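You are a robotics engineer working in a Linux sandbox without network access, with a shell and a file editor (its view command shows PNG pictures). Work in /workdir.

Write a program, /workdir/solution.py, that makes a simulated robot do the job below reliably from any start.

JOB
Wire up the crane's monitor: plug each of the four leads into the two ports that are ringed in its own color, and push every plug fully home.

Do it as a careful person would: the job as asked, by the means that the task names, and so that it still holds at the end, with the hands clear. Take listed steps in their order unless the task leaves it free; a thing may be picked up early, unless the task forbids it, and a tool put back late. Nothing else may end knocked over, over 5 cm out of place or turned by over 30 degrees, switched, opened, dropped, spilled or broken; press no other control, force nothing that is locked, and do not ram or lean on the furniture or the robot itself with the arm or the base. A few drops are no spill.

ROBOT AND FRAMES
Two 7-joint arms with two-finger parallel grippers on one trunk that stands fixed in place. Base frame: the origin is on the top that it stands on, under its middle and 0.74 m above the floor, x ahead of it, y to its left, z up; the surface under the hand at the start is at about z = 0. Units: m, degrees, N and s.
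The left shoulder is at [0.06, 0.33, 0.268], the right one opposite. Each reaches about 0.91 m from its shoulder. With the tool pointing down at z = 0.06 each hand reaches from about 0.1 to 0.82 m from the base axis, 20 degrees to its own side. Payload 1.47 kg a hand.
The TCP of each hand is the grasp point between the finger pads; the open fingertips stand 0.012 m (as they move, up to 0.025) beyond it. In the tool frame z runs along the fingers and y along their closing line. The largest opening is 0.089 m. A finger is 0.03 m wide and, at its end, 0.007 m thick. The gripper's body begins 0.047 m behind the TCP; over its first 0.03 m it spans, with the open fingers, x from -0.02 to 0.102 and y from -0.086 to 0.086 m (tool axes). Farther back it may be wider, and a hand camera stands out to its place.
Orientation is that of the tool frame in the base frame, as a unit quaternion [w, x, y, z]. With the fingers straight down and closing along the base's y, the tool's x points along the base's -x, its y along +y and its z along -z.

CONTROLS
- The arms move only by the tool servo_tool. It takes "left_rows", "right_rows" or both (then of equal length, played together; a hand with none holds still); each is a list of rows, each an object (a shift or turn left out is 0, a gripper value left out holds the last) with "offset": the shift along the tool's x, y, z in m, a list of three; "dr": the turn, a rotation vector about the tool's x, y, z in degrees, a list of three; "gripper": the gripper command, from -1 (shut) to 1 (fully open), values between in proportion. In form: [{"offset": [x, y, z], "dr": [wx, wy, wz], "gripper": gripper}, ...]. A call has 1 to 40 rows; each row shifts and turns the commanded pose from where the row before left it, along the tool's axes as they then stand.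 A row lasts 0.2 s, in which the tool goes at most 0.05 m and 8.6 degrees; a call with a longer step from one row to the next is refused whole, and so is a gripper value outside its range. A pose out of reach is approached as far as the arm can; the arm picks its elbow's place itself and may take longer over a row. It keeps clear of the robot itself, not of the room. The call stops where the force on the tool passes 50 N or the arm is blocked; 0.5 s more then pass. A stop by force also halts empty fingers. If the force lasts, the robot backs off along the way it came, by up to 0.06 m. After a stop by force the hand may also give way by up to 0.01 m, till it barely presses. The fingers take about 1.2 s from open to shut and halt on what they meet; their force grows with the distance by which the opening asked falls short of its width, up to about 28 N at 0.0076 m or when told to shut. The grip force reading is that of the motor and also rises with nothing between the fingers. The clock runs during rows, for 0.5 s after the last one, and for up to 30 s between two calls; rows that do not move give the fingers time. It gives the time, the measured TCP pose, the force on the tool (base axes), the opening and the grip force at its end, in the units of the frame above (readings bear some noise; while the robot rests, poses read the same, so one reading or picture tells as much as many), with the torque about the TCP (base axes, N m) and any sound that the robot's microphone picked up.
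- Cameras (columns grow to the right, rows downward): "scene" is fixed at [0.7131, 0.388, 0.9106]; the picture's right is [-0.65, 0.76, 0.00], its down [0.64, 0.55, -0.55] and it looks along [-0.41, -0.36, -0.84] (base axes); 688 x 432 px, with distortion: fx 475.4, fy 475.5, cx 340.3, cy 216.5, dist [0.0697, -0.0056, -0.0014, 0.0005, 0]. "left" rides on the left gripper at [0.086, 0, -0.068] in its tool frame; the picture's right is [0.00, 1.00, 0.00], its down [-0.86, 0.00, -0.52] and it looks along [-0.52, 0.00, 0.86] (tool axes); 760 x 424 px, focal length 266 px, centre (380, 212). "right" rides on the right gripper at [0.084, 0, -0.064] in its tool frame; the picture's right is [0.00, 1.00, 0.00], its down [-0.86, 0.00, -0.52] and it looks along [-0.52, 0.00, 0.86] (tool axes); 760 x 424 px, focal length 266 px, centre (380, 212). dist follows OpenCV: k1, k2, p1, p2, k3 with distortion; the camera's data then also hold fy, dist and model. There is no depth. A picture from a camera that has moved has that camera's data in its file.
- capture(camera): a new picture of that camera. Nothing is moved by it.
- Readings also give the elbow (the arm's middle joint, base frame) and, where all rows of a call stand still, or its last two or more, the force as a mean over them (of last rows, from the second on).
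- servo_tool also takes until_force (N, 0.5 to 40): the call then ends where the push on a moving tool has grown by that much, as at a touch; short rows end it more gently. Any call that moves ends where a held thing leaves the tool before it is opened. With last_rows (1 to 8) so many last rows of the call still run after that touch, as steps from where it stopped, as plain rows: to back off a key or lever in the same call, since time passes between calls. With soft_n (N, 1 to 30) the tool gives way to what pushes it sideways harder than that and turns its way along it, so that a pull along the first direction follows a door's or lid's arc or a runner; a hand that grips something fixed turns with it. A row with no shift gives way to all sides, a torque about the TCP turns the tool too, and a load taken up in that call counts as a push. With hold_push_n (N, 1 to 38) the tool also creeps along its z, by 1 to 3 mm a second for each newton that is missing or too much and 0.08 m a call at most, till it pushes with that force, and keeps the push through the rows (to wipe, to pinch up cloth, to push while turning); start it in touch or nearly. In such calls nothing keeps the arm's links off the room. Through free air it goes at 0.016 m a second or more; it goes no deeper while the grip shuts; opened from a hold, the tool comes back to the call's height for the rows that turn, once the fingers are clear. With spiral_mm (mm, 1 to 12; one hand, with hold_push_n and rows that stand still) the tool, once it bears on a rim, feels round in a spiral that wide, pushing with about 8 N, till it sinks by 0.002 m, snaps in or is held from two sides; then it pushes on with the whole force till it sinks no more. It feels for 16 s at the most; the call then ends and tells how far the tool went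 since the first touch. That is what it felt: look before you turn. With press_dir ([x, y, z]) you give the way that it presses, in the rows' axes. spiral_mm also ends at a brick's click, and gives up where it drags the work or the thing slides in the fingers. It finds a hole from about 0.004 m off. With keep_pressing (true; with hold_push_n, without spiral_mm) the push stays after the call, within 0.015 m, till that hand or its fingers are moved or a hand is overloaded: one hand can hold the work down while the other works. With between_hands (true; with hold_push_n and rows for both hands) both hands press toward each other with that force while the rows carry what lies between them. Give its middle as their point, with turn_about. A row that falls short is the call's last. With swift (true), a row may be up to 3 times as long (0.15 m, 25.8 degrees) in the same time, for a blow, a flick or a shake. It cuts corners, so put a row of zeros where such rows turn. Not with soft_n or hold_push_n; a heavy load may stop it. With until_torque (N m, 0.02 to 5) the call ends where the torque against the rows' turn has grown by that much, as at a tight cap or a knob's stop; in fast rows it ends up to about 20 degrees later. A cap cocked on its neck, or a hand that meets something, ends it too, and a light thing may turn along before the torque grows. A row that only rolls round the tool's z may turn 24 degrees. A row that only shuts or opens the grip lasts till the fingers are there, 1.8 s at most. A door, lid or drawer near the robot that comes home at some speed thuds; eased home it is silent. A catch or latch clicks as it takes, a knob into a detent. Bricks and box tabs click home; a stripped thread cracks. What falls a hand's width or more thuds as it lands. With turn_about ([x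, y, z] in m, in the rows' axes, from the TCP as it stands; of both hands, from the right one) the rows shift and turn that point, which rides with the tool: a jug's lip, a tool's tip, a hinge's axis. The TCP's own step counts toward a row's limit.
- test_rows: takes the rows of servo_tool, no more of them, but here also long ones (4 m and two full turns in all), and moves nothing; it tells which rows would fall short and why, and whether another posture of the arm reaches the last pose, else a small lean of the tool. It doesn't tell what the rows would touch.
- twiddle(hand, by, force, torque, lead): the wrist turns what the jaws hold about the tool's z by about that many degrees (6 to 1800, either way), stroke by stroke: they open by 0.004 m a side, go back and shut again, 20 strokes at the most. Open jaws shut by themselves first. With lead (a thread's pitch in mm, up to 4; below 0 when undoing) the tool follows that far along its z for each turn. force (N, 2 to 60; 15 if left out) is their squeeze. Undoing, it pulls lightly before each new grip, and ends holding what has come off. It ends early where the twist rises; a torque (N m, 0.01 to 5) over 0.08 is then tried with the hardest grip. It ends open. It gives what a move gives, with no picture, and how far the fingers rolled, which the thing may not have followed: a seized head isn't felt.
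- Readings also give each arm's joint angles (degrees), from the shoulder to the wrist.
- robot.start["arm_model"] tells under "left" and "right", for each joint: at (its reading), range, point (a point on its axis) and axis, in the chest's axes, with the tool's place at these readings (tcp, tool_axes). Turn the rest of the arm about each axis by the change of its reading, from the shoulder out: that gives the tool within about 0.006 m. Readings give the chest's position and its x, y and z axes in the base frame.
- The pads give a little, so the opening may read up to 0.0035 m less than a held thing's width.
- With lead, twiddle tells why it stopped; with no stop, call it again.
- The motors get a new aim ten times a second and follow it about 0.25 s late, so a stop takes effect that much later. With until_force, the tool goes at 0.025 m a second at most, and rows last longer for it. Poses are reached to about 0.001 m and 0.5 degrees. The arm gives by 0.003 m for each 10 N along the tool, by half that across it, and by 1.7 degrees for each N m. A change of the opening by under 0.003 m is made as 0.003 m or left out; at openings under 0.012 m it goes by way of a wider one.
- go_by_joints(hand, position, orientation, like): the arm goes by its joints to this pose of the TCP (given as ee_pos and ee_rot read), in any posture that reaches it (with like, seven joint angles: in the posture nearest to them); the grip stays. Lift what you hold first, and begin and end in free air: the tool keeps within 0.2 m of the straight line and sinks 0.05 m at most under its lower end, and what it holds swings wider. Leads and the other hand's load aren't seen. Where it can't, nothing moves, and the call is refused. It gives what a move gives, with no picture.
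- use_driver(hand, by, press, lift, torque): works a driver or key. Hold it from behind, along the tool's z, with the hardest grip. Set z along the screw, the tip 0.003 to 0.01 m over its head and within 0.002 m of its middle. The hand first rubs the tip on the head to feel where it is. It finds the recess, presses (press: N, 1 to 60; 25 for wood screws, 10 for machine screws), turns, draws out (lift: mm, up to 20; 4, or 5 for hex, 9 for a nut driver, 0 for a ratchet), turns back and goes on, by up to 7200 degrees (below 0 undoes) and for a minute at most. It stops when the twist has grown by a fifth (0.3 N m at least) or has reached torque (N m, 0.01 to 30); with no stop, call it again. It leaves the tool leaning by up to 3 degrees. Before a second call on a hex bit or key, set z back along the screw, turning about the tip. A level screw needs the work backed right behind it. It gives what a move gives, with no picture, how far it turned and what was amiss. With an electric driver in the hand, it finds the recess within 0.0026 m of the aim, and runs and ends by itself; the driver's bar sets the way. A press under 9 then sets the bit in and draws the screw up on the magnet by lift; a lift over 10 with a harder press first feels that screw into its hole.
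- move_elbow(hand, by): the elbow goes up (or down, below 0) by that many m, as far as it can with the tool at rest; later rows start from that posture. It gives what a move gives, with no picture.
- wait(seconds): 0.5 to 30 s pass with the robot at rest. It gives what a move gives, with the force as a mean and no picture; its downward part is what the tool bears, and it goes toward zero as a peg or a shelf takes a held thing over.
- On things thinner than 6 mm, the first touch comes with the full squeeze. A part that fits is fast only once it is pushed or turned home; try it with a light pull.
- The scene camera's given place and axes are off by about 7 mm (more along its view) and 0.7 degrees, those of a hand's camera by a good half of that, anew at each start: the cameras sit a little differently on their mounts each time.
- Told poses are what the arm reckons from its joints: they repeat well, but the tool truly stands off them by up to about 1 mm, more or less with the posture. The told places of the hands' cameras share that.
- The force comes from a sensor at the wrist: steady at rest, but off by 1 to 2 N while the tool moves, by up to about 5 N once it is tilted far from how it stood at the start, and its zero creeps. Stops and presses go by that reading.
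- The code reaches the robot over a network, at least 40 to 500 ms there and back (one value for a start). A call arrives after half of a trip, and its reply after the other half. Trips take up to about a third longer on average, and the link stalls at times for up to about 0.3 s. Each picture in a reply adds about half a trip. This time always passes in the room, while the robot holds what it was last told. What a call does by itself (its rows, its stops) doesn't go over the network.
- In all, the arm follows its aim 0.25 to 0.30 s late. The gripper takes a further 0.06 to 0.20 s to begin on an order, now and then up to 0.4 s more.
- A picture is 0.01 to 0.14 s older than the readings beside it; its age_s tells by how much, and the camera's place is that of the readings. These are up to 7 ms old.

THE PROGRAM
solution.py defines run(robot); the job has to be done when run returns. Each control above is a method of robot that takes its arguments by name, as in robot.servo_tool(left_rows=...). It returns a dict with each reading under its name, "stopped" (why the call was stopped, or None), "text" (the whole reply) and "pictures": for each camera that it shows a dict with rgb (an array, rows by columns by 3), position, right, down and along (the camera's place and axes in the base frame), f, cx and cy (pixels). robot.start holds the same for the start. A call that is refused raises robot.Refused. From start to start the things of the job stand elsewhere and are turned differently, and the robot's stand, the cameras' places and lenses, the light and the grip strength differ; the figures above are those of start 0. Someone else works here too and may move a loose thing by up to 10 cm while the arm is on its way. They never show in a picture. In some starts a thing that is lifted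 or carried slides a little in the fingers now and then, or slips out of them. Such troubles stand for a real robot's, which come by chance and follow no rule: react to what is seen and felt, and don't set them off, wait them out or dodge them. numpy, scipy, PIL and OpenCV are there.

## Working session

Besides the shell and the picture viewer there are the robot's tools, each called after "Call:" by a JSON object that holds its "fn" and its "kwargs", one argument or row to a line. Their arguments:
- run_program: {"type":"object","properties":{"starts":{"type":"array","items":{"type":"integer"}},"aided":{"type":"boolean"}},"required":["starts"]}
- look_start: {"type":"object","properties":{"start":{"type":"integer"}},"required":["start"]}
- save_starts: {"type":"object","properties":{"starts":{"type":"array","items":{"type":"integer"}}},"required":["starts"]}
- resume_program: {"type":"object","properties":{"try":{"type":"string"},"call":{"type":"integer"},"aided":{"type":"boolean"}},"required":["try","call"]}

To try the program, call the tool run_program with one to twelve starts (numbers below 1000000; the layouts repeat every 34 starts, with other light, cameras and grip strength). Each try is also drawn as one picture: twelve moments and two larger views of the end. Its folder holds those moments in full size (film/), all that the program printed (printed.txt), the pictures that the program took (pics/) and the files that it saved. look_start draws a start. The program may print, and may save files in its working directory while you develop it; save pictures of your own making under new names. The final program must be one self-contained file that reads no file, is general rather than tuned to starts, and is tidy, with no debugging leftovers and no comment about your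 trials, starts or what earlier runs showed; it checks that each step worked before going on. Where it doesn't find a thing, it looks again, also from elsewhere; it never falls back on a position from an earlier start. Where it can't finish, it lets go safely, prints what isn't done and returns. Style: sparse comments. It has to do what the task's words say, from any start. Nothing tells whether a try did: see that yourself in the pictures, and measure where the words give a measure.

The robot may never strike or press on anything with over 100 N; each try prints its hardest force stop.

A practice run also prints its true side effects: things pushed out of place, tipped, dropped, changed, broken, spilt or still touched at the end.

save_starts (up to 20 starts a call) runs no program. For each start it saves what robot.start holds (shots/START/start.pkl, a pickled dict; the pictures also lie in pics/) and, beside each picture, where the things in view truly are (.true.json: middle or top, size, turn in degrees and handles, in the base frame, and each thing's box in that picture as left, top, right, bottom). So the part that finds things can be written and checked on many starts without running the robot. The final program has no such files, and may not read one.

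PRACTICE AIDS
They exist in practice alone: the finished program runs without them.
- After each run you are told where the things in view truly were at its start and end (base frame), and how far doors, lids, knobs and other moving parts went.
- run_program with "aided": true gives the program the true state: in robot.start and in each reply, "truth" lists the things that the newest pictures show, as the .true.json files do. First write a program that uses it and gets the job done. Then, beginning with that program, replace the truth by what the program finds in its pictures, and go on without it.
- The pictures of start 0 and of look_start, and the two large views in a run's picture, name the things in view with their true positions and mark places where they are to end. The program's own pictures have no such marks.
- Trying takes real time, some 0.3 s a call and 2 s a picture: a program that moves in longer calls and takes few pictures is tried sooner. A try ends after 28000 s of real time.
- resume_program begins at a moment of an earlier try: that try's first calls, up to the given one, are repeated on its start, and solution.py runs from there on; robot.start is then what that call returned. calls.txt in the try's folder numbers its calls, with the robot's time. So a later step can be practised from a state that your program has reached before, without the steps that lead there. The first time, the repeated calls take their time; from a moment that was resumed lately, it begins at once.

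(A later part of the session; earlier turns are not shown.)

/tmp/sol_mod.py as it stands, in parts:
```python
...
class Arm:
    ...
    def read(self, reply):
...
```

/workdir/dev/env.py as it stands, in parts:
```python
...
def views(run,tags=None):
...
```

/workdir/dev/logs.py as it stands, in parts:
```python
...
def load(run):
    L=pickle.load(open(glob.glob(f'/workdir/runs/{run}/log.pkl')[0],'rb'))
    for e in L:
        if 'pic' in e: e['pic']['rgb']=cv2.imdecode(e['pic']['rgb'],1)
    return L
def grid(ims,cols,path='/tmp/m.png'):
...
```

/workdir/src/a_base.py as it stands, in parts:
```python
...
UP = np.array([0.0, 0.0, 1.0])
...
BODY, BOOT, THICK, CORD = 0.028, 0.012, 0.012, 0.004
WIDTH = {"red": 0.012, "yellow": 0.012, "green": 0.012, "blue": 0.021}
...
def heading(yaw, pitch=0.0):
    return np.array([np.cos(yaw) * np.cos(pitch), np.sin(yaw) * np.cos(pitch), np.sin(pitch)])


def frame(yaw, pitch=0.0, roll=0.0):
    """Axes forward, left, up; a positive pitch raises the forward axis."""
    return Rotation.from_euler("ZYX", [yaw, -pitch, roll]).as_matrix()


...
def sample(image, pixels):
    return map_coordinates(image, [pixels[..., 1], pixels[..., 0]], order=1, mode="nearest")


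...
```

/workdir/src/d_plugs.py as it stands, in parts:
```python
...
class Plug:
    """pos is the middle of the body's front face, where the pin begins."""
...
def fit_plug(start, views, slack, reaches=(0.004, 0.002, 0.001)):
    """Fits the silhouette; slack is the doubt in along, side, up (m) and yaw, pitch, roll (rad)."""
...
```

```bash
cd /workdir && cat src/c_ports.py src/d_plugs.py dev/collect.py dev/env.py dev/t_plugs.py dev/logs.py
```

```text
@dataclass(eq=False)
class Port:
    color: str
    pos: np.ndarray
    yaw: float = 0.0

    @property
    def inward(self):
        return heading(self.yaw)


def find_rings(view):
    """Gives (color, middle pixel, pixels along the middle of the band) for each whole ring."""
    rings = []
    for color, tint in view.tints.items():
        for least in (0.7, 0.5, 0.95, 0.35, 1.25):
            mask = (tint > least).astype(np.uint8)
            outlines, tree = cv2.findContours(mask, cv2.RETR_CCOMP, cv2.CHAIN_APPROX_NONE)
            for i, hole in enumerate(outlines):
                if tree[0, i, 3] < 0 or len(hole) < 14:
                    continue
                outer = outlines[tree[0, i, 3]]
                area = cv2.contourArea(outer)
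                middle, size, tilt = cv2.fitEllipse(outer)
                middle = np.array(middle)
                if (not 0.2 < cv2.contourArea(hole) / area < 0.7
                        or abs(np.pi * size[0] * size[1] / 4 / area - 1) > 0.06
                        or any(np.linalg.norm(middle - ring[1]) < 8 for ring in rings)):
                    continue
                band = ring_band(view, tint, middle, size, np.radians(tilt))
                if len(band) >= 26 and color == max(COLORS, key=lambda c: sample(view.tints[c], band).mean()):
                    rings.append((color, middle, band))
    return rings


def ring_band(view, tint, middle, size, tilt):
    angles = np.linspace(0, 2 * np.pi, 32, endpoint=False)
    spokes = np.stack([np.cos(angles) * size[0], np.sin(angles) * size[1]], -1) / 2 @ frame(tilt)[:2, :2].T
    reach = np.linspace(0.4, 1.25, 86)
    band = []
    for spoke, profile in zip(spokes, sample(tint, middle + spokes[:, None] * reach[:, None])):
        peak = 20 + np.argmax(profile[20:60])
        faint = np.flatnonzero(profile < (profile[peak] + profile.min()) / 2)
        inner, outer = faint[faint < peak], faint[faint > peak]
        if len(inner) and len(outer) and view.shows(middle + spoke * 1.15):
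            band.append(middle + spoke * (reach[inner[-1]] + reach[outer[0]]) / 2)
    return np.array(band)


def note_rings(view, ports, sightings):
    for color, middle, band in find_rings(view):
        pos = view.on_plane(middle, PORT_HEIGHT * UP, UP)
        scale = np.ptp(band, axis=0).max() / view.f * np.linalg.norm(pos - view.pos) / (2 * RING)
        if (pos - view.pos) @ view.axes[:, 2] < 0.05 or not 0.5 < scale < 3.5:
            continue
        near = [p for p in ports if p.color == color and np.linalg.norm(p.pos - pos) < 0.05]
        if not near:
            ports.append(Port(color, pos))
        sightings.append((view, near[0] if near else ports[-1], band))


def adjust(arm, ports, sightings):
    """Fits the camera's mount and the ports' poses to all the rings seen; gives the typical miss."""
    views = list({id(s[0]): s[0] for s in sightings}.values())

    def misses(x):
        for view in views:
            view.place(x[:6])
        poses = x[6:].reshape(-1, 4)
        out = [x[:3] / 0.03, x[3:6] / 0.05, poses[:, 3] / 0.5]
        for view, port, band in sightings:
            pose = poses[ports.index(port)]
            inward = heading(pose[3])
            flat = view.on_plane(band, pose[:3], inward) - pose[:3]
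            across = np.maximum(np.abs(flat @ np.cross(UP, inward)) - RING_STRETCH[port.color], 0)
            out.append((np.hypot(across, flat[:, 2]) - RING) * view.f / np.linalg.norm(pose[:3] - view.pos))
        return np.concatenate(out)

    def middle_misses(x):
        for view in views:
            view.place(x[:6])
        poses = x[6:].reshape(-1, 4)
        out = [x[:3] / 0.01, x[3:6] / 0.02, poses[:, 3], (poses[:, 2] - PORT_HEIGHT) / 0.02]
        out += [view.project(poses[ports.index(port), :3]) - band.mean(0) for view, port, band in sightings]
        return np.concatenate(out)

    x = np.concatenate([arm.mount] + [[*p.pos, p.yaw] for p in ports])
    x = least_squares(middle_misses, x, loss="soft_l1", x_scale=0.001, max_nfev=40).x
    fit = least_squares(misses, x, loss="soft_l1", f_scale=0.4, x_scale=0.001, max_nfev=25)
    arm.mount = fit.x[:6]
    for port, pose in zip(ports, fit.x[6:].reshape(-1, 4)):
        port.pos, port.yaw = pose[:3], pose[3]
    return np.median(np.abs(fit.fun))


@dataclass(eq=False)
class Plug:
    """pos is the middle of the body's front face, where the pin begins."""
    color: str
    pos: np.ndarray
    yaw: float
    pitch: float = 0.0
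    roll: float = 0.0
    support: float = 0.0

    @property
    def axes(self):
        return frame(self.yaw, self.pitch, self.roll)

    def world(self, points):
        return self.pos + np.asarray(points) @ self.axes.T

    def at(self, along):
        return self.world([along, 0, 0])

    def shifted(self, by):
        """Moved along its own axes and turned about the middle of its body."""
        moved = replace(self, yaw=self.yaw + by[3], pitch=self.pitch + by[4], roll=self.roll + by[5])
        moved.pos = self.at(-BODY / 2) + self.axes @ by[:3] + moved.axes[:, 0] * BODY / 2
        return moved


def barrel(*hoops):
    angles = np.linspace(0, 2 * np.pi, 24, endpoint=False)
    return np.array([[along, radius * np.cos(a), radius * np.sin(a)] for along, radius in hoops for a in angles])


def body_points(color):
    if WIDTH[color] == THICK:
        return barrel((0, THICK / 2), (-BODY, THICK / 2))
    edge = 0.0015
    ball = np.array([d / np.linalg.norm(d) for d in lattice(*[[-1, 0, 1]] * 3) if d.any()]) * edge
    corners = lattice(*[[-1, 1]] * 3) * (np.array([BODY, WIDTH[color], THICK]) / 2 - edge)
    return (corners[:, None] + ball).reshape(-1, 3) - [BODY / 2, 0, 0]


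SHAPES = {color: body_points(color) for color in COLORS}
TAIL = barrel((-BODY, 0.0042), (-BODY - BOOT - 0.01, 0.003))


def outline(view, plug):
    """Points of the body that lie on its silhouette, with their outward normals in the picture."""
    shape = SHAPES[plug.color]
    pixels = view.project(plug.world(shape))
    hull = cv2.convexHull(pixels.astype(np.float32), returnPoints=False).ravel()
    hull = np.append(hull, hull[0])
    sides = np.diff(pixels[hull], axis=0)
    run = np.r_[0, np.cumsum(np.linalg.norm(sides, axis=1))]
    stops = (np.arange(72) + 0.5) / 72 * run[-1]
    points = np.stack([np.interp(stops, run, shape[hull, k]) for k in range(3)], -1)
    sides = sides[np.searchsorted(run, stops) - 1]
    normals = sides[:, ::-1] * [1, -1] / np.linalg.norm(sides, axis=1, keepdims=True)
    spots = view.project(plug.world(points))
    normals *= np.sign(np.sum(normals * (spots - pixels.mean(0))))
    tail = cv2.convexHull(view.project(plug.world(TAIL)).astype(np.float32))
    free = np.array([cv2.pointPolygonTest(tail, tuple(spot), True) < -0.5 for spot in spots + normals])
    free &= view.sees(spots + 1.5 * normals) & view.sees(spots - 1.5 * normals)
    return points[free], spots[free], normals[free]


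def edges(view, plug, reach):
    """Where the plug's color ends, sought up to reach (m) from its expected silhouette."""
    points, spots, normals = outline(view, plug)
    limit = np.clip(reach * view.f / np.linalg.norm(plug.pos - view.pos), 2, 25)
    steps = np.arange(-limit - 2, limit + 2.01, 0.25)
    paint = sample(view.paints[plug.color], spots[:, None] + normals[:, None] * steps[:, None])
    inner, outer = paint[:, :-16], paint[:, 16:]
    drop = (paint[:, 4:-12] - paint[:, 12:-4]) * np.clip(1.5 - 1.5 * outer / np.maximum(inner, 1), 0, 1)
    best = np.argmax(drop * np.exp(-0.5 * (steps[8:-8] / limit) ** 2), axis=1)
    found = drop[np.arange(len(best)), best] > 0.15
    return points[found], (spots + normals * steps[8:-8][best, None])[found], normals[found], len(points)


def fit_plug(start, views, slack, reaches=(0.004, 0.002, 0.001)):
    """Fits the silhouette; slack is the doubt in along, side, up (m) and yaw, pitch, roll (rad)."""
    slack = np.array(slack, float)
    x = np.zeros(6)

    def misses(x):
        plug = start.shifted(x * slack)
        return np.concatenate([np.sum((view.project(plug.world(points)) - spots) * normals, axis=1)
                               for view, (points, spots, normals, _) in zip(views, found)])

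    for reach in reaches:
        found = [edges(view, start.shifted(x * slack), reach) for view in views]
        for _ in range(4):
            miss = misses(x)
            slope = np.stack([misses(x + step) - miss for step in np.eye(6) * 0.01], -1) / 0.01
            weight = 0.3 / (1 + (miss / (reach * 700)) ** 2)
            x -= np.linalg.solve(slope.T * weight @ slope + np.eye(6), slope.T * weight @ miss + x)
    plug = start.shifted(x * slack)
    plug.support = np.sum(np.abs(misses(x)) < 1.3) / max(sum(f[3] for f in found), 8)
    return plug


def plug_pattern(color):
    """Places on the top round a plug (along, side), with the weight that its color has there."""
    half = WIDTH[color] / 2
    parts = [(lattice(np.linspace(-0.026, -0.002, 7), np.linspace(-1, 1, 5) * (half - 0.002)), 1.0),
             (lattice(np.linspace(-0.05, -0.031, 6), [0.0]), 0.3),
             (lattice([0.005, 0.008], np.linspace(-half, half, 5)), -0.5),
             (lattice(np.linspace(-0.028, 0, 6), [-half - 0.005, half + 0.005]), -0.5),
             (lattice([-0.036, -0.042], [-0.0075, 0.0075]), -0.4)]
    return np.vstack([p for p, _ in parts]), np.concatenate([np.full(len(p), w / len(p)) for p, w in parts])


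def find_plugs(view, color, middle, size, hidden):
    """The plugs of one color that lie within size (m, in x and y) of middle; hidden masks pixels."""
    xs, ys = (np.arange(m - s - 0.05, m + s + 0.05, 0.001) for m, s in zip(middle, size))
    pixels = view.project(lattice(xs, ys, [THICK / 2]))
    paint = np.minimum(sample(view.paints[color] * (1 - hidden), pixels), 1) * view.sees(pixels)
    paint = paint.reshape(len(xs), len(ys)).astype(np.float32)
    paint = cv2.morphologyEx(paint, cv2.MORPH_CLOSE, cv2.getStructuringElement(cv2.MORPH_ELLIPSE, (9, 9)))
    cells = 50 + 2 * np.argwhere(cv2.blur(paint, (9, 9))[50:-50:2, 50:-50:2] > 0.6)
    if not len(cells):
        return []
    places, weights = plug_pattern(color)
    yaws = np.radians(np.arange(-180, 180, 10))
    scores = np.stack([sample(paint.T, cells[:, None] + 1000 * (places + [BODY / 2, 0]) @ frame(yaw)[:2, :2].T)
                       @ weights for yaw in yaws], -1)
    plugs = []
    for _ in range(5):
        cell, turn = np.unravel_index(np.argmax(scores), scores.shape)
        if scores[cell, turn] < 0.6:
            break
        centre = np.array([xs[cells[cell, 0]], ys[cells[cell, 1]], THICK / 2])
        guesses = [Plug(color, centre + heading(yaws[turn]) * BODY / 2, yaws[turn])]
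        if WIDTH[color] > THICK:
            guesses.append(replace(guesses[0], pos=guesses[0].pos + UP * (WIDTH[color] - THICK) / 2, roll=np.pi / 2))
        fits = [fit_plug(guess, [view], (0.005, 0.005, 0.0003, 0.2, 0.005, 0.005)) for guess in guesses]
        best = max(fits, key=lambda fit: fit.support - 0.1 * abs(fit.roll))
        best.score = scores[cell, turn]
        if best.support > 0.45:
            plugs.append(best)
        scores[np.linalg.norm(cells - cells[cell], axis=1) < 11] = 0
    plugs.sort(key=lambda plug: -plug.support)
    return [plug for i, plug in enumerate(plugs)
            if all(np.linalg.norm(plug.at(-BODY / 2) - other.at(-BODY / 2)) > 0.0115 for other in plugs[:i])]


def device_mask(view, ports, seated=()):
    """Mask of the devices and of the plugs that sit in them."""
    ends = sorted(ports, key=lambda port: port.pos[1])
    block = np.vstack([port.pos * [1, 1, 0] + lattice([-0.002, 0.09], [side * 0.03], [0.02, DEVICE_HEIGHT])
                       @ frame(port.yaw).T for port, side in ((ends[0], -1), (ends[-1], 1))])
    mask = np.zeros(view.rgb.shape[:2], np.uint8)
    blocks = [lattice(np.linspace(block[:, 0].min(), block[:, 0].max(), 4),
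                      np.linspace(block[:, 1].min(), block[:, 1].max(), 40), [0.02, DEVICE_HEIGHT])]
    blocks += [Plug(port.color, port.pos, port.yaw).world(SHAPES[port.color] * [1.2, 1.3, 1.3]) for port in seated]
    for points in blocks:
        points = points[(points - view.pos) @ view.axes[:, 2] > 0.02]
        if len(points) > 2:
            cv2.fillConvexPoly(mask, cv2.convexHull(view.project(points).round().astype(np.int32)), 1)
    return mask

def run(robot):
    import pickle
    arms=[Arm(robot,'left'),Arm(robot,'right')]
    log=[]
    def look(arm,tag):
        r=robot.capture(camera=arm.name); pic=r['pictures'][arm.name]
        log.append(dict(tag=tag,hand=arm.name,pic={**pic,'rgb':cv2.imencode('.png',pic['rgb'])[1]},pos=arm.pos,axes=arm.axes,width=arm.width,truth=r.get('truth')))
        return View(pic,arm)
    rad=np.radians
    for arm in arms: arm.move([0.3,arm.side*0.4,0.3],hand_axes(0))
    plugs=[t for t in robot.start['truth'] if 'plug' in t['name']]
    for arm in arms:
        s=arm.side; ports=[]; sight=[]
        for y in (0.3,0.05):
            arm.move([0.34,s*y,0.19],hand_axes(0,rad(20))); note_rings(look(arm,'over'),ports,sight)
        mine=[p for p in ports if p.pos[1]*s>-0.12]
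        ys=[p.pos[1]*s for p in mine]; xf=np.median([p.pos[0] for p in mine])
        stations=np.linspace(min(ys)+0.03,max(ys)-0.03,9)
        poses=[(0,25,0,0.17),(30,15,0,0.17),(-15,0,0,0.19),(10,25,15,0.2),(-20,20,0,0.16),(25,0,0,0.19),(0,28,-12,0.16),(30,20,0,0.18),(0,0,0,0.18)]
        for y,(yaw,pitch,roll,dist) in zip(stations,poses):
            axes=hand_axes(rad(yaw*s),rad(pitch),rad(roll*s))
            sight_line=axes@np.array([-np.sin(rad(38)),0,np.cos(rad(38))])
            pos=np.array([xf,y*s,PORT_HEIGHT])-sight_line*(dist+0.02)-axes@np.array([0.086,0,-0.068])
            pos[0]=min(pos[0],xf-0.05); pos[2]=max(pos[2],0.11)
            ok=arm.move(pos,axes); note_rings(look(arm,'cal'),ports,sight)
        ports=[p for p in ports if sum(q is p for _,q,_ in sight)>=3]; sight=[t for t in sight if t[1] in ports]
        m=adjust(arm,ports,sight)
        print(arm.name,'miss',round(m,3),(arm.mount[:3]*1000).round(1),np.degrees(arm.mount[3:]).round(2),len(ports))
        log.append(dict(tag='mount',hand=arm.name,mount=arm.mount,ports=[(p.color,p.pos,p.yaw) for p in ports]))
        for y in (0.4,0.2,0.0):
            arm.move([0.36,s*y,0.17],hand_axes(0,rad(-15))); look(arm,'table')
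        for t in sorted(plugs,key=lambda t:t['centre'][1]*s):
            if (t['centre'][1]>0.0)!=(s>0): continue
            yaw=rad(t['yaw']+90); c=np.array(t['centre'])-0.004*heading(yaw)
            if c[0]>0.41: continue
            arm.move(c+[0,0,0.11],hand_axes(yaw),opening=WIDTH[t['name'].split()[0]]+0.022); look(arm,'hover')
            if c[0]+0.05*abs(np.sin(yaw))<0.42:
                arm.move(c+[0,0,0.04]); look(arm,'low')
                arm.move(c+[0,0,0.11])
        arm.move([0.3,arm.side*0.4,0.3],hand_axes(0),opening=0.089)
    pickle.dump(log,open('log.pkl','wb'))
import sys,glob,types,os
sys.path.insert(0,'/workdir/dev')
from logs import *
src=''.join(open(f).read() for f in sorted(glob.glob('/workdir/src/[a-y]_*.py')))
open('/tmp/sol_mod.py','w').write(src)
sys.path.insert(0,'/tmp')
from sol_mod import *
import sol_mod
RUNS=[os.path.basename(os.path.dirname(f)) for f in sorted(glob.glob('/workdir/runs/00[67]_*/log.pkl'))]
def views(run,tags=None):
    L=load(run)
    arms={e['hand']:types.SimpleNamespace(name=e['hand'],side=1 if e['hand']=='left' else -1,mount=e['mount'],ports=[Port(*p) for p in e['ports']]) for e in L if e['tag']=='mount'}
    out=[]
    for e in L:
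        if 'pic' in e and (tags is None or e['tag'] in tags):
            a=arms[e['hand']]; a.pos,a.axes,a.width=e['pos'],e['axes'],e['width']
            v=View(e['pic'],a); v.e=e; out.append(v)
    return out
import sys,time; sys.path.insert(0,'/workdir/dev')
from env import *
E=[];bad=[];t0=time.time();n=0
for run in RUNS:
    V=views(run,('table','hover','low'))
    ports=[p for h in('left','right') for p in [v for v in V if v.e['hand']==h][0].arm.ports]
    ports+=[Port('red',np.array([0.45,min(p.pos[1] for p in ports)+0.625,0.045]))]
    for v in V:
        hid=device_mask(v,ports); n+=1
        for c in COLORS:
            mid=[0.34,v.pos[1]] if v.e['tag']=='table' else v.hand[0][:2]
            size=[0.16,0.22] if v.e['tag']=='table' else [0.04,0.04]
            P=find_plugs(v,c,mid,size,hid)
            T=[t for t in v.e['truth'] if t['name']==c+' plug']
            used=set()
            for t in T:
                yaw=np.radians(t['yaw']+90); front=np.array(t['centre'])+heading(yaw)*(0.04-PIN[c])/2
                m=[p for p in P if np.linalg.norm(p.pos-front)<0.008 and abs(wrap(p.yaw-yaw))<0.3]
                T0=Plug(c,front,yaw)
                vis=v.sees(v.project(T0.world(SHAPES[c]))).all() and v.sees(v.project(T0.at(-0.05))) and np.all(abs(T0.at(-0.014)[:2]-mid)<np.array(size)-0.005)
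                if m:
                    used.add(id(m[0])); p=m[0]
                    if vis: E.append((c,v.e['tag'],*((p.pos-front)@frame(yaw)*1000)[:2],np.degrees(wrap(p.yaw-yaw)),p.support,p.score,p.roll))
                elif vis: bad.append(('miss',run,v,T0))
            for p in P:
                if id(p) not in used: bad.append(('false',run,v,p))
print('time/view',(time.time()-t0)/n)
for c in COLORS:
    for tag in('table','hover','low'):
        a=np.array([e[2:] for e in E if e[0]==c and e[1]==tag])
        print(c,tag,len(a),'mean',a[:,:3].mean(0).round(1),'sd',a[:,:3].std(0).round(1),'max',abs(a[:,:3]).max(0).round(1),'sup',a[:,3].min().round(2),np.median(a[:,3]).round(2),'score',a[:,4].min().round(2),'rolled',(abs(a[:,5])>1).sum())
ims=[]
for kind,run,v,p in bad[:32]:
    im=v.rgb.copy(); c=v.project(p.at(-0.014))
    a=cv2.resize(cv2.getRectSubPix(im,(90,90),(float(c[0]),float(c[1]))),None,fx=2,fy=2,interpolation=cv2.INTER_CUBIC)
    for s in outline(v,p)[1]: cv2.circle(a,tuple(((s-c+45)*2).astype(int)),0,(255,0,255),-1)
    cv2.putText(a,f"{kind} {run[9:]} {v.e['tag']} {p.color[0]} {p.support:.2f} {getattr(p,'score',0):.2f}",(2,12),0,0.36,(0,0,255)); ims.append(a)
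print(len(bad))
if ims: grid(ims,8)
import pickle,glob,numpy as np,cv2
def load(run):
    L=pickle.load(open(glob.glob(f'/workdir/runs/{run}/log.pkl')[0],'rb'))
    for e in L:
        if 'pic' in e: e['pic']['rgb']=cv2.imdecode(e['pic']['rgb'],1)
    return L
def grid(ims,cols,path='/tmp/m.png'):
    h=max(i.shape[0] for i in ims);w=max(i.shape[1] for i in ims)
    rows=(len(ims)+cols-1)//cols
    m=np.zeros((rows*h,cols*w,3),np.uint8)
    for k,i in enumerate(ims):
        if i.ndim==2: i=np.dstack([i]*3)
        m[(k//cols)*h:(k//cols)*h+i.shape[0],(k%cols)*w:(k%cols)*w+i.shape[1]]=i
    cv2.imwrite(path,m[...,::-1])
```

```bash
cd /workdir && python3 - <<'E'
import re
s=open('src/a_base.py').read()
s=s.replace('''    return map_coordinates(image, [pixels[..., 1], pixels[..., 0]], order=1, mode="nearest")''','''    spots = pixels.reshape(-1, 2).T[::-1]
    return map_coordinates(image, spots, order=1, mode="nearest").reshape(pixels.shape[:-1])''')
open('src/a_base.py','w').write(s)
E
time python3 dev/t_plugs.py
```

```text
time/view 0.16976715940417667
red table 62 mean [-0.4  0.3  0. ] sd [1.1 1.6 0.9] max [2.9 4.8 2.7] sup 0.94 1.0 score 1.13 rolled 0
red hover 19 mean [-0.  -0.  -0.1] sd [1.  1.3 0.6] max [2.6 2.9 1.3] sup 0.97 1.0 score 1.14 rolled 0
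red low 18 mean [-0.2  0.5  0.2] sd [1.3 1.1 0.8] max [2.5 2.7 1.7] sup 0.94 1.0 score 1.17 rolled 0
yellow table 39 mean [-0.6 -0.   0.3] sd [0.8 1.2 0.9] max [2.9 3.5 2.9] sup 0.87 1.0 score 0.99 rolled 0
yellow hover 17 mean [-0.8 -0.1  0. ] sd [0.7 0.7 0.8] max [2.9 1.4 1.5] sup 0.92 1.0 score 0.95 rolled 0
yellow low 17 mean [-1.2  0.  -0.2] sd [0.9 0.7 0.6] max [3.6 1.2 1.2] sup 0.67 0.97 score 1.14 rolled 0
green table 46 mean [-0.2 -0.  -0.2] sd [1.5 1.4 1. ] max [2.9 2.7 3.1] sup 0.95 1.0 score 0.98 rolled 0
green hover 15 mean [0.2 0.6 0.2] sd [1.7 1.4 0.7] max [2.6 2.6 2.1] sup 0.98 1.0 score 1.05 rolled 0
green low 14 mean [ 0.   0.4 -0.3] sd [1.6 1.2 1. ] max [2.5 2.5 2.2] sup 0.83 0.98 score 1.14 rolled 0
blue table 59 mean [-1.2  0.2 -0. ] sd [1.3 1.5 1.5] max [4.6 3.6 4.4] sup 0.71 0.95 score 1.1 rolled 4
blue hover 19 mean [-0.6  0.3 -0.1] sd [1.4 1.3 0.8] max [3.6 2.4 2. ] sup 0.92 1.0 score 1.23 rolled 0
blue low 19 mean [-0.1  0.4 -0.3] sd [1.5 1.2 0.6] max [2.7 2.1 1.1] sup 0.78 0.98 score 1.05 rolled 0
243
real	0m34.078s
user	0m48.177s
sys	0m2.067s
```

View /tmp/m.png

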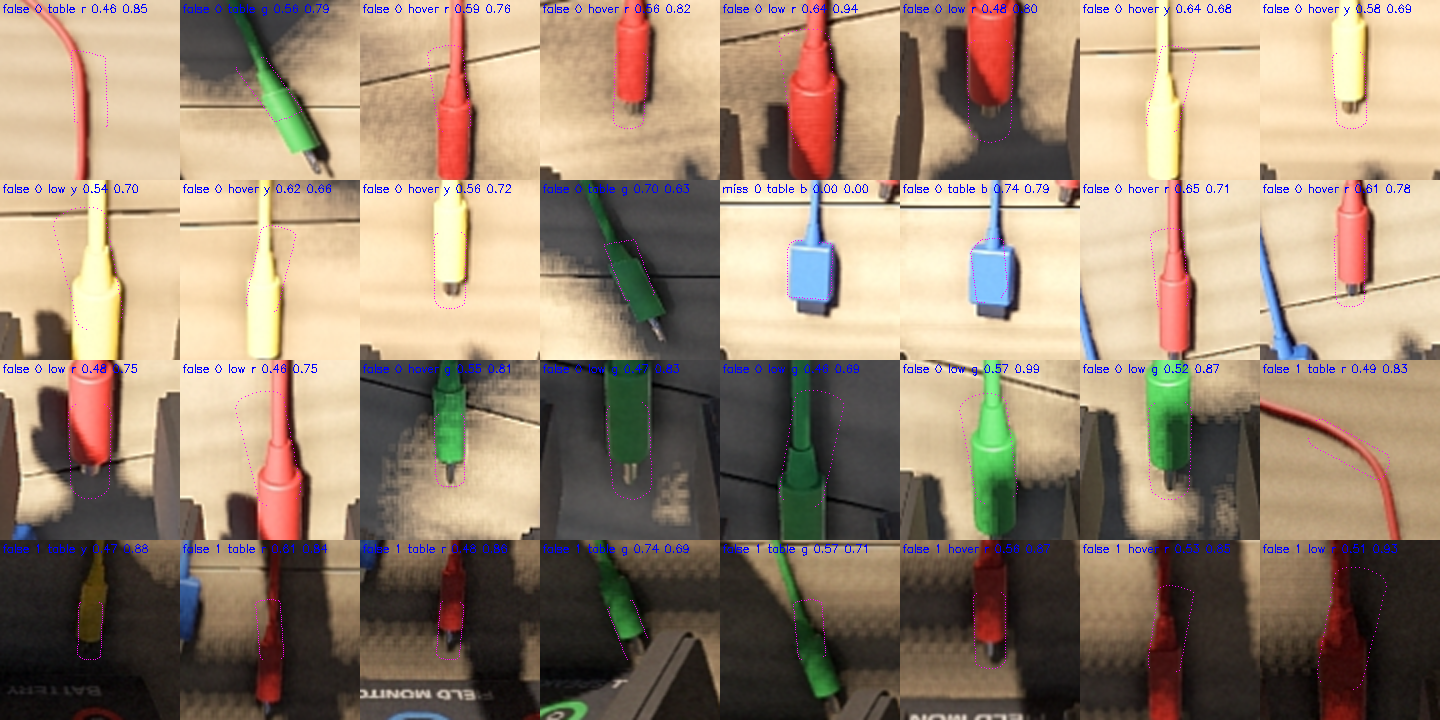

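```bash
cd /workdir && python3 - <<'E'
s=open('src/d_plugs.py').read()
old=s[s.index("    plugs = []\n    for _ in range(5):"):s.index("def device_mask")]
new='''    spots = np.stack([xs[cells[:, 0]], ys[cells[:, 1]], np.full(len(cells), THICK / 2)], -1)
    plugs = []
    for _ in range(5):
        cell, turn = np.unravel_index(np.argmax(scores), scores.shape)
        if scores[cell, turn] < 0.75:
            break
        guesses = [Plug(color, spots[cell] + heading(yaws[turn]) * BODY / 2, yaws[turn])]
        if WIDTH[color] > THICK:
            guesses.append(replace(guesses[0], pos=guesses[0].pos + UP * (WIDTH[color] - THICK) / 2, roll=np.pi / 2))
        fits = [fit_plug(guess, [view], (0.005, 0.005, 0.0003, 0.2, 0.005, 0.005)) for guess in guesses]
        best = max(fits, key=lambda fit: fit.support - 0.15 * abs(fit.roll))
        best.score = scores[cell, turn]
        scores[np.linalg.norm(spots - spots[cell], axis=1) < 0.008] = 0
        if best.support > 0.55 and best.support + best.score > 1.5:
            plugs.append(best)
            along, side, _ = ((spots - best.pos) @ frame(best.yaw)).T
            scores[(along > -BODY - 0.014) & (along < 0.008) & (np.abs(side) < WIDTH[color] / 2 + 0.003)] = 0
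    return plugs


'''
s=s.replace(old,new)
open('src/d_plugs.py','w').write(s)
E
time python3 dev/t_plugs.py
```

```text
time/view 0.14197099088418363
red table 62 mean [-0.4  0.3  0. ] sd [1.1 1.6 0.9] max [2.9 4.8 2.7] sup 0.94 1.0 score 1.13 rolled 0
red hover 19 mean [-0.  -0.  -0.1] sd [1.  1.3 0.6] max [2.6 2.9 1.3] sup 0.97 1.0 score 1.14 rolled 0
red low 18 mean [-0.2  0.5  0.2] sd [1.3 1.1 0.8] max [2.5 2.7 1.7] sup 0.94 1.0 score 1.17 rolled 0
yellow table 39 mean [-0.6 -0.   0.3] sd [0.8 1.2 0.9] max [2.9 3.5 2.9] sup 0.87 1.0 score 0.99 rolled 0
yellow hover 17 mean [-0.8 -0.1  0. ] sd [0.7 0.7 0.8] max [2.9 1.4 1.5] sup 0.92 1.0 score 0.95 rolled 0
yellow low 17 mean [-1.2  0.  -0.2] sd [0.9 0.7 0.6] max [3.6 1.2 1.2] sup 0.67 0.97 score 1.14 rolled 0
green table 46 mean [-0.2 -0.  -0.2] sd [1.5 1.4 1. ] max [2.9 2.7 3.1] sup 0.95 1.0 score 0.98 rolled 0
green hover 15 mean [0.2 0.6 0.2] sd [1.7 1.4 0.7] max [2.6 2.6 2.1] sup 0.98 1.0 score 1.05 rolled 0
green low 14 mean [ 0.   0.4 -0.3] sd [1.6 1.2 1. ] max [2.5 2.5 2.2] sup 0.83 0.98 score 1.14 rolled 0
blue table 60 mean [-1.1  0.2 -0.1] sd [1.2 1.4 1.5] max [3.3 3.6 4.4] sup 0.71 0.95 score 1.1 rolled 1
blue hover 19 mean [-0.6  0.3 -0.1] sd [1.4 1.3 0.8] max [3.6 2.4 2. ] sup 0.92 1.0 score 1.23 rolled 0
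blue low 19 mean [-0.1  0.4 -0.3] sd [1.5 1.2 0.6] max [2.7 2.1 1.1] sup 0.78 0.98 score 1.05 rolled 0
6
real	0m28.546s
user	0m43.511s
sys	0m0.375s
```

View /tmp/m.png

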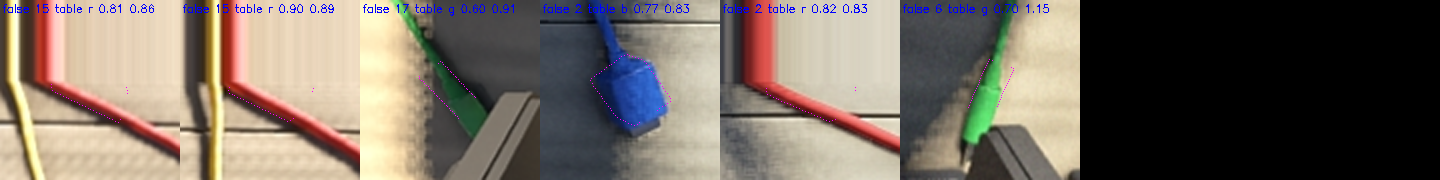

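```bash
cd /workdir && python3 - <<'E'
import pickle,numpy as np
s=pickle.load(open('shots/0/start.pkl','rb'))
print(s.keys())
for h in('left','right'):
    m=s['arm_model'][h]
    print(h,type(m), m.keys() if isinstance(m,dict) else None)
    print(m)
E
cat runs/005_start0/printed.txt | tail -40 | cut -c1-400; sed -n 1,12p runs/005_start0/calls.txt | cut -c1-200; ls runs/005_start0 runs/005_start0/pics | head -50
```

```text
dict_keys(['stopped', 'text', 'time', 'left_ee_pos', 'left_ee_rot', 'left_contact_force', 'left_torque', 'left_gripper_width', 'left_grasp_force', 'left_joint angles', 'left_elbow', 'right_ee_pos', 'right_ee_rot', 'right_contact_force', 'right_torque', 'right_gripper_width', 'right_grasp_force', 'right_joint angles', 'right_elbow', 'chest position', 'chest axes', 'pictures', 'arm_model'])
left <class 'dict'> dict_keys(['at', 'range', 'point', 'axis', 'slides', 'tcp', 'tool_axes'])
{'at': [70.36, -27.77, -29.19, 117.54, -13.16, 87.25, -135.29], 'range': [[-175.0, 175.0], [-116.0, 118.0], [-175.0, 175.0], [-3.0, 181.0], [-175.0, 175.0], [-95.0, 178.0], [-175.0, 175.0]], 'point': [[0.06, 0.33, 0.0], [0.06, 0.33, 0.0], [0.0141, 0.4586, 0.2593], [0.0519, 0.429, 0.2806], [0.31, 0.1983, 0.3394], [0.31, 0.1983, 0.3394], [0.364, 0.1449, 0.2424]], 'axis': [[0.0, 0.0, -1.0], [0.9418, 0.3361, 0.0], [0.1566, -0.4388, -0.8848], [0.6772, 0.6999, -0.2273], [-0.7099, 0.7026, 0.0484], [0.7034, 0.7108, 0.0002], [0.0002, -0.0004, 1.0]], 'slides': [False, False, False, False, False, False, False], 'tcp': [0.364, 0.145, 0.0926], 'tool_axes': [[-1.0, -0.0002, 0.0002], [-0.0002, 1.0, 0.0004], [-0.0002, 0.0004, -1.0]]}
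right <class 'dict'> dict_keys(['at', 'range', 'point', 'axis', 'slides', 'tcp', 'tool_axes'])
{'at': [56.62, -24.57, -18.99, 110.73, -7.79, 92.61, -141.06], 'range': [[-175.0, 175.0], [-116.0, 118.0], [-175.0, 175.0], [-3.0, 181.0], [-175.0, 175.0], [-95.0, 178.0], [-175.0, 175.0]], 'point': [[0.06, -0.33, 0.0], [0.06, -0.33, 0.0], [-0.007, -0.4317, 0.2665], [0.0321, -0.4034, 0.2871], [0.3023, -0.1991, 0.3796], [0.3023, -0.1991, 0.3796], [0.3615, -0.1513, 0.2826]], 'axis': [[0.0, 0.0, 1.0], [-0.8351, 0.5502, 0.0], [-0.2288, -0.3472, 0.9095], [-0.6268, 0.7674, 0.1353], [0.7776, 0.627, 0.0458], [-0.6277, 0.7785, 0.0], [0.0002, 0.0001, -1.0]], 'slides': [False, False, False, False, False, False, False], 'tcp': [0.3615, -0.1513, 0.1328], 'tool_axes': [[-1.0, 0.001, -0.0002], [0.001, 1.0, 0.0001], [0.0002, 0.0001, -1.0]]}
(0, 5) [421.4 349.3  70.4] F [-0.3, 0.0, -0.3] w 0.012 stop []
(0, 3) [421.9 349.5  68. ] F [-0.4, -0.4, -0.9] w 0.012 stop []
(0, 2) [421.3 349.7  66.9] F [-0.8, 2.9, -8.4] w 0.012 stop []
(0, 1) [421.8 350.1  66.5] F [-0.4, 0.5, -0.2] w 0.012 stop []
(0, 0) [421.9 349.9  66.5] F [-0.5, 0.5, 0.5] w 0.012 stop []
(0, -1) [422.7 349.9  65.4] F [-3.2, 1.2, 3.5] w 0.012 stop []
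(0, -2) [422.5 349.9  64.5] F [-4.2, 1.6, 5.2] w 0.012 stop []
(0, -3) [423.  350.2  63.7] F [-3.3, 1.1, 3.3] w 0.012 stop []
(3, 0) [422.2 352.5  65.2] F [-0.7, -0.3, -0.6] w 0.012 stop []
(2, 0) [422.4 350.3  64.8] F [-0.5, -2.0, -3.9] w 0.012 stop []
(1, 0) [422.1 350.4  65.2] F [-0.6, -0.1, -0.8] w 0.012 stop []
(-1, 0) [423.  348.6  65.6] F [-0.5, 0.3, -0.5] w 0.012 stop []
(-2, 0) [422.5 347.5  65.6] F [-0.7, 0.5, -0.3] w 0.012 stop []
(-3, 0) [422.1 346.   65.9] F [-0.8, 0.1, -0.4] w 0.012 stop []
go [422.3 350.   65.2] F [-0.1, 0.2, -0.9] w 0.012 stop []
push [422.2 349.8  65.5] F [-1.1, 1.4, -1.6] w 0.012  []
push [422.6 349.8  65.4] F [-3.6, 2.8, -1.8] w 0.012  []
push [423.8 350.   65.4] F [-4.0, 2.6, -1.2] w 0.012  []
push [424.4 349.9  65.5] F [-4.7, 2.4, -0.4] w 0.012  []
push [424.9 349.9  65.3] F [-8.1, 2.6, 2.5] w 0.012  []
push [425.7 349.7  65.3] F [-7.3, 2.8, 2.2] w 0.012  []
push [426.2 349.7  65.3] F [-9.0, 2.7, 3.5] w 0.012  []
push [427.1 350.   65.4] F [-11.4, 2.8, 5.4] w 0.012  []
push [427.5 350.1  65.4] F [-13.7, 1.7, 7.5] w 0.012  []
push [429.3 349.9  65.1] F [-9.0, 3.2, 2.8] w 0.012  []
push [430.5 350.1  65.1] F [-9.0, 3.1, 3.2] w 0.012  ['heard: snap']
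push [431.3 349.9  65.2] F [-8.6, 3.0, 2.9] w 0.012  []
push [431.8 349.9  65.3] F [-11.1, 3.3, 4.9] w 0.012  []
push [431.9 349.9  65.3] F [-16.1, 3.3, 9.5] w 0.012  []
push [432.  350.   65.3] F [-17.7, 2.5, 10.5] w 0.012  []
push [432.  349.9  65.3] F [-18.9, 3.9, 10.5] w 0.012  []
1 1.8 s servo_tool
2 4.0 s servo_tool
3 5.4 s servo_tool
4 9.0 s servo_tool
5 10.2 s servo_tool
6 11.0 s servo_tool
7 12.4 s servo_tool
8 14.7 s servo_tool
9 15.8 s servo_tool
10 16.6 s servo_tool
11 17.8 s servo_tool
12 20.2 s servo_tool
runs/005_start0:
calls.txt
film
film.png
pics
printed.txt
shots.pkl
solution.py

runs/005_start0/pics:
057_left.json
057_left.png
073_left.json
073_left.png
129_left.json
129_left.png
```

```bash
cd /workdir && python3 - <<'E'
import sys; sys.path.insert(0,'dev')
from env import *
V=views('007_start13',('table',))
grid([v.rgb for v in V],2)
E
```

```text
(no output)
```

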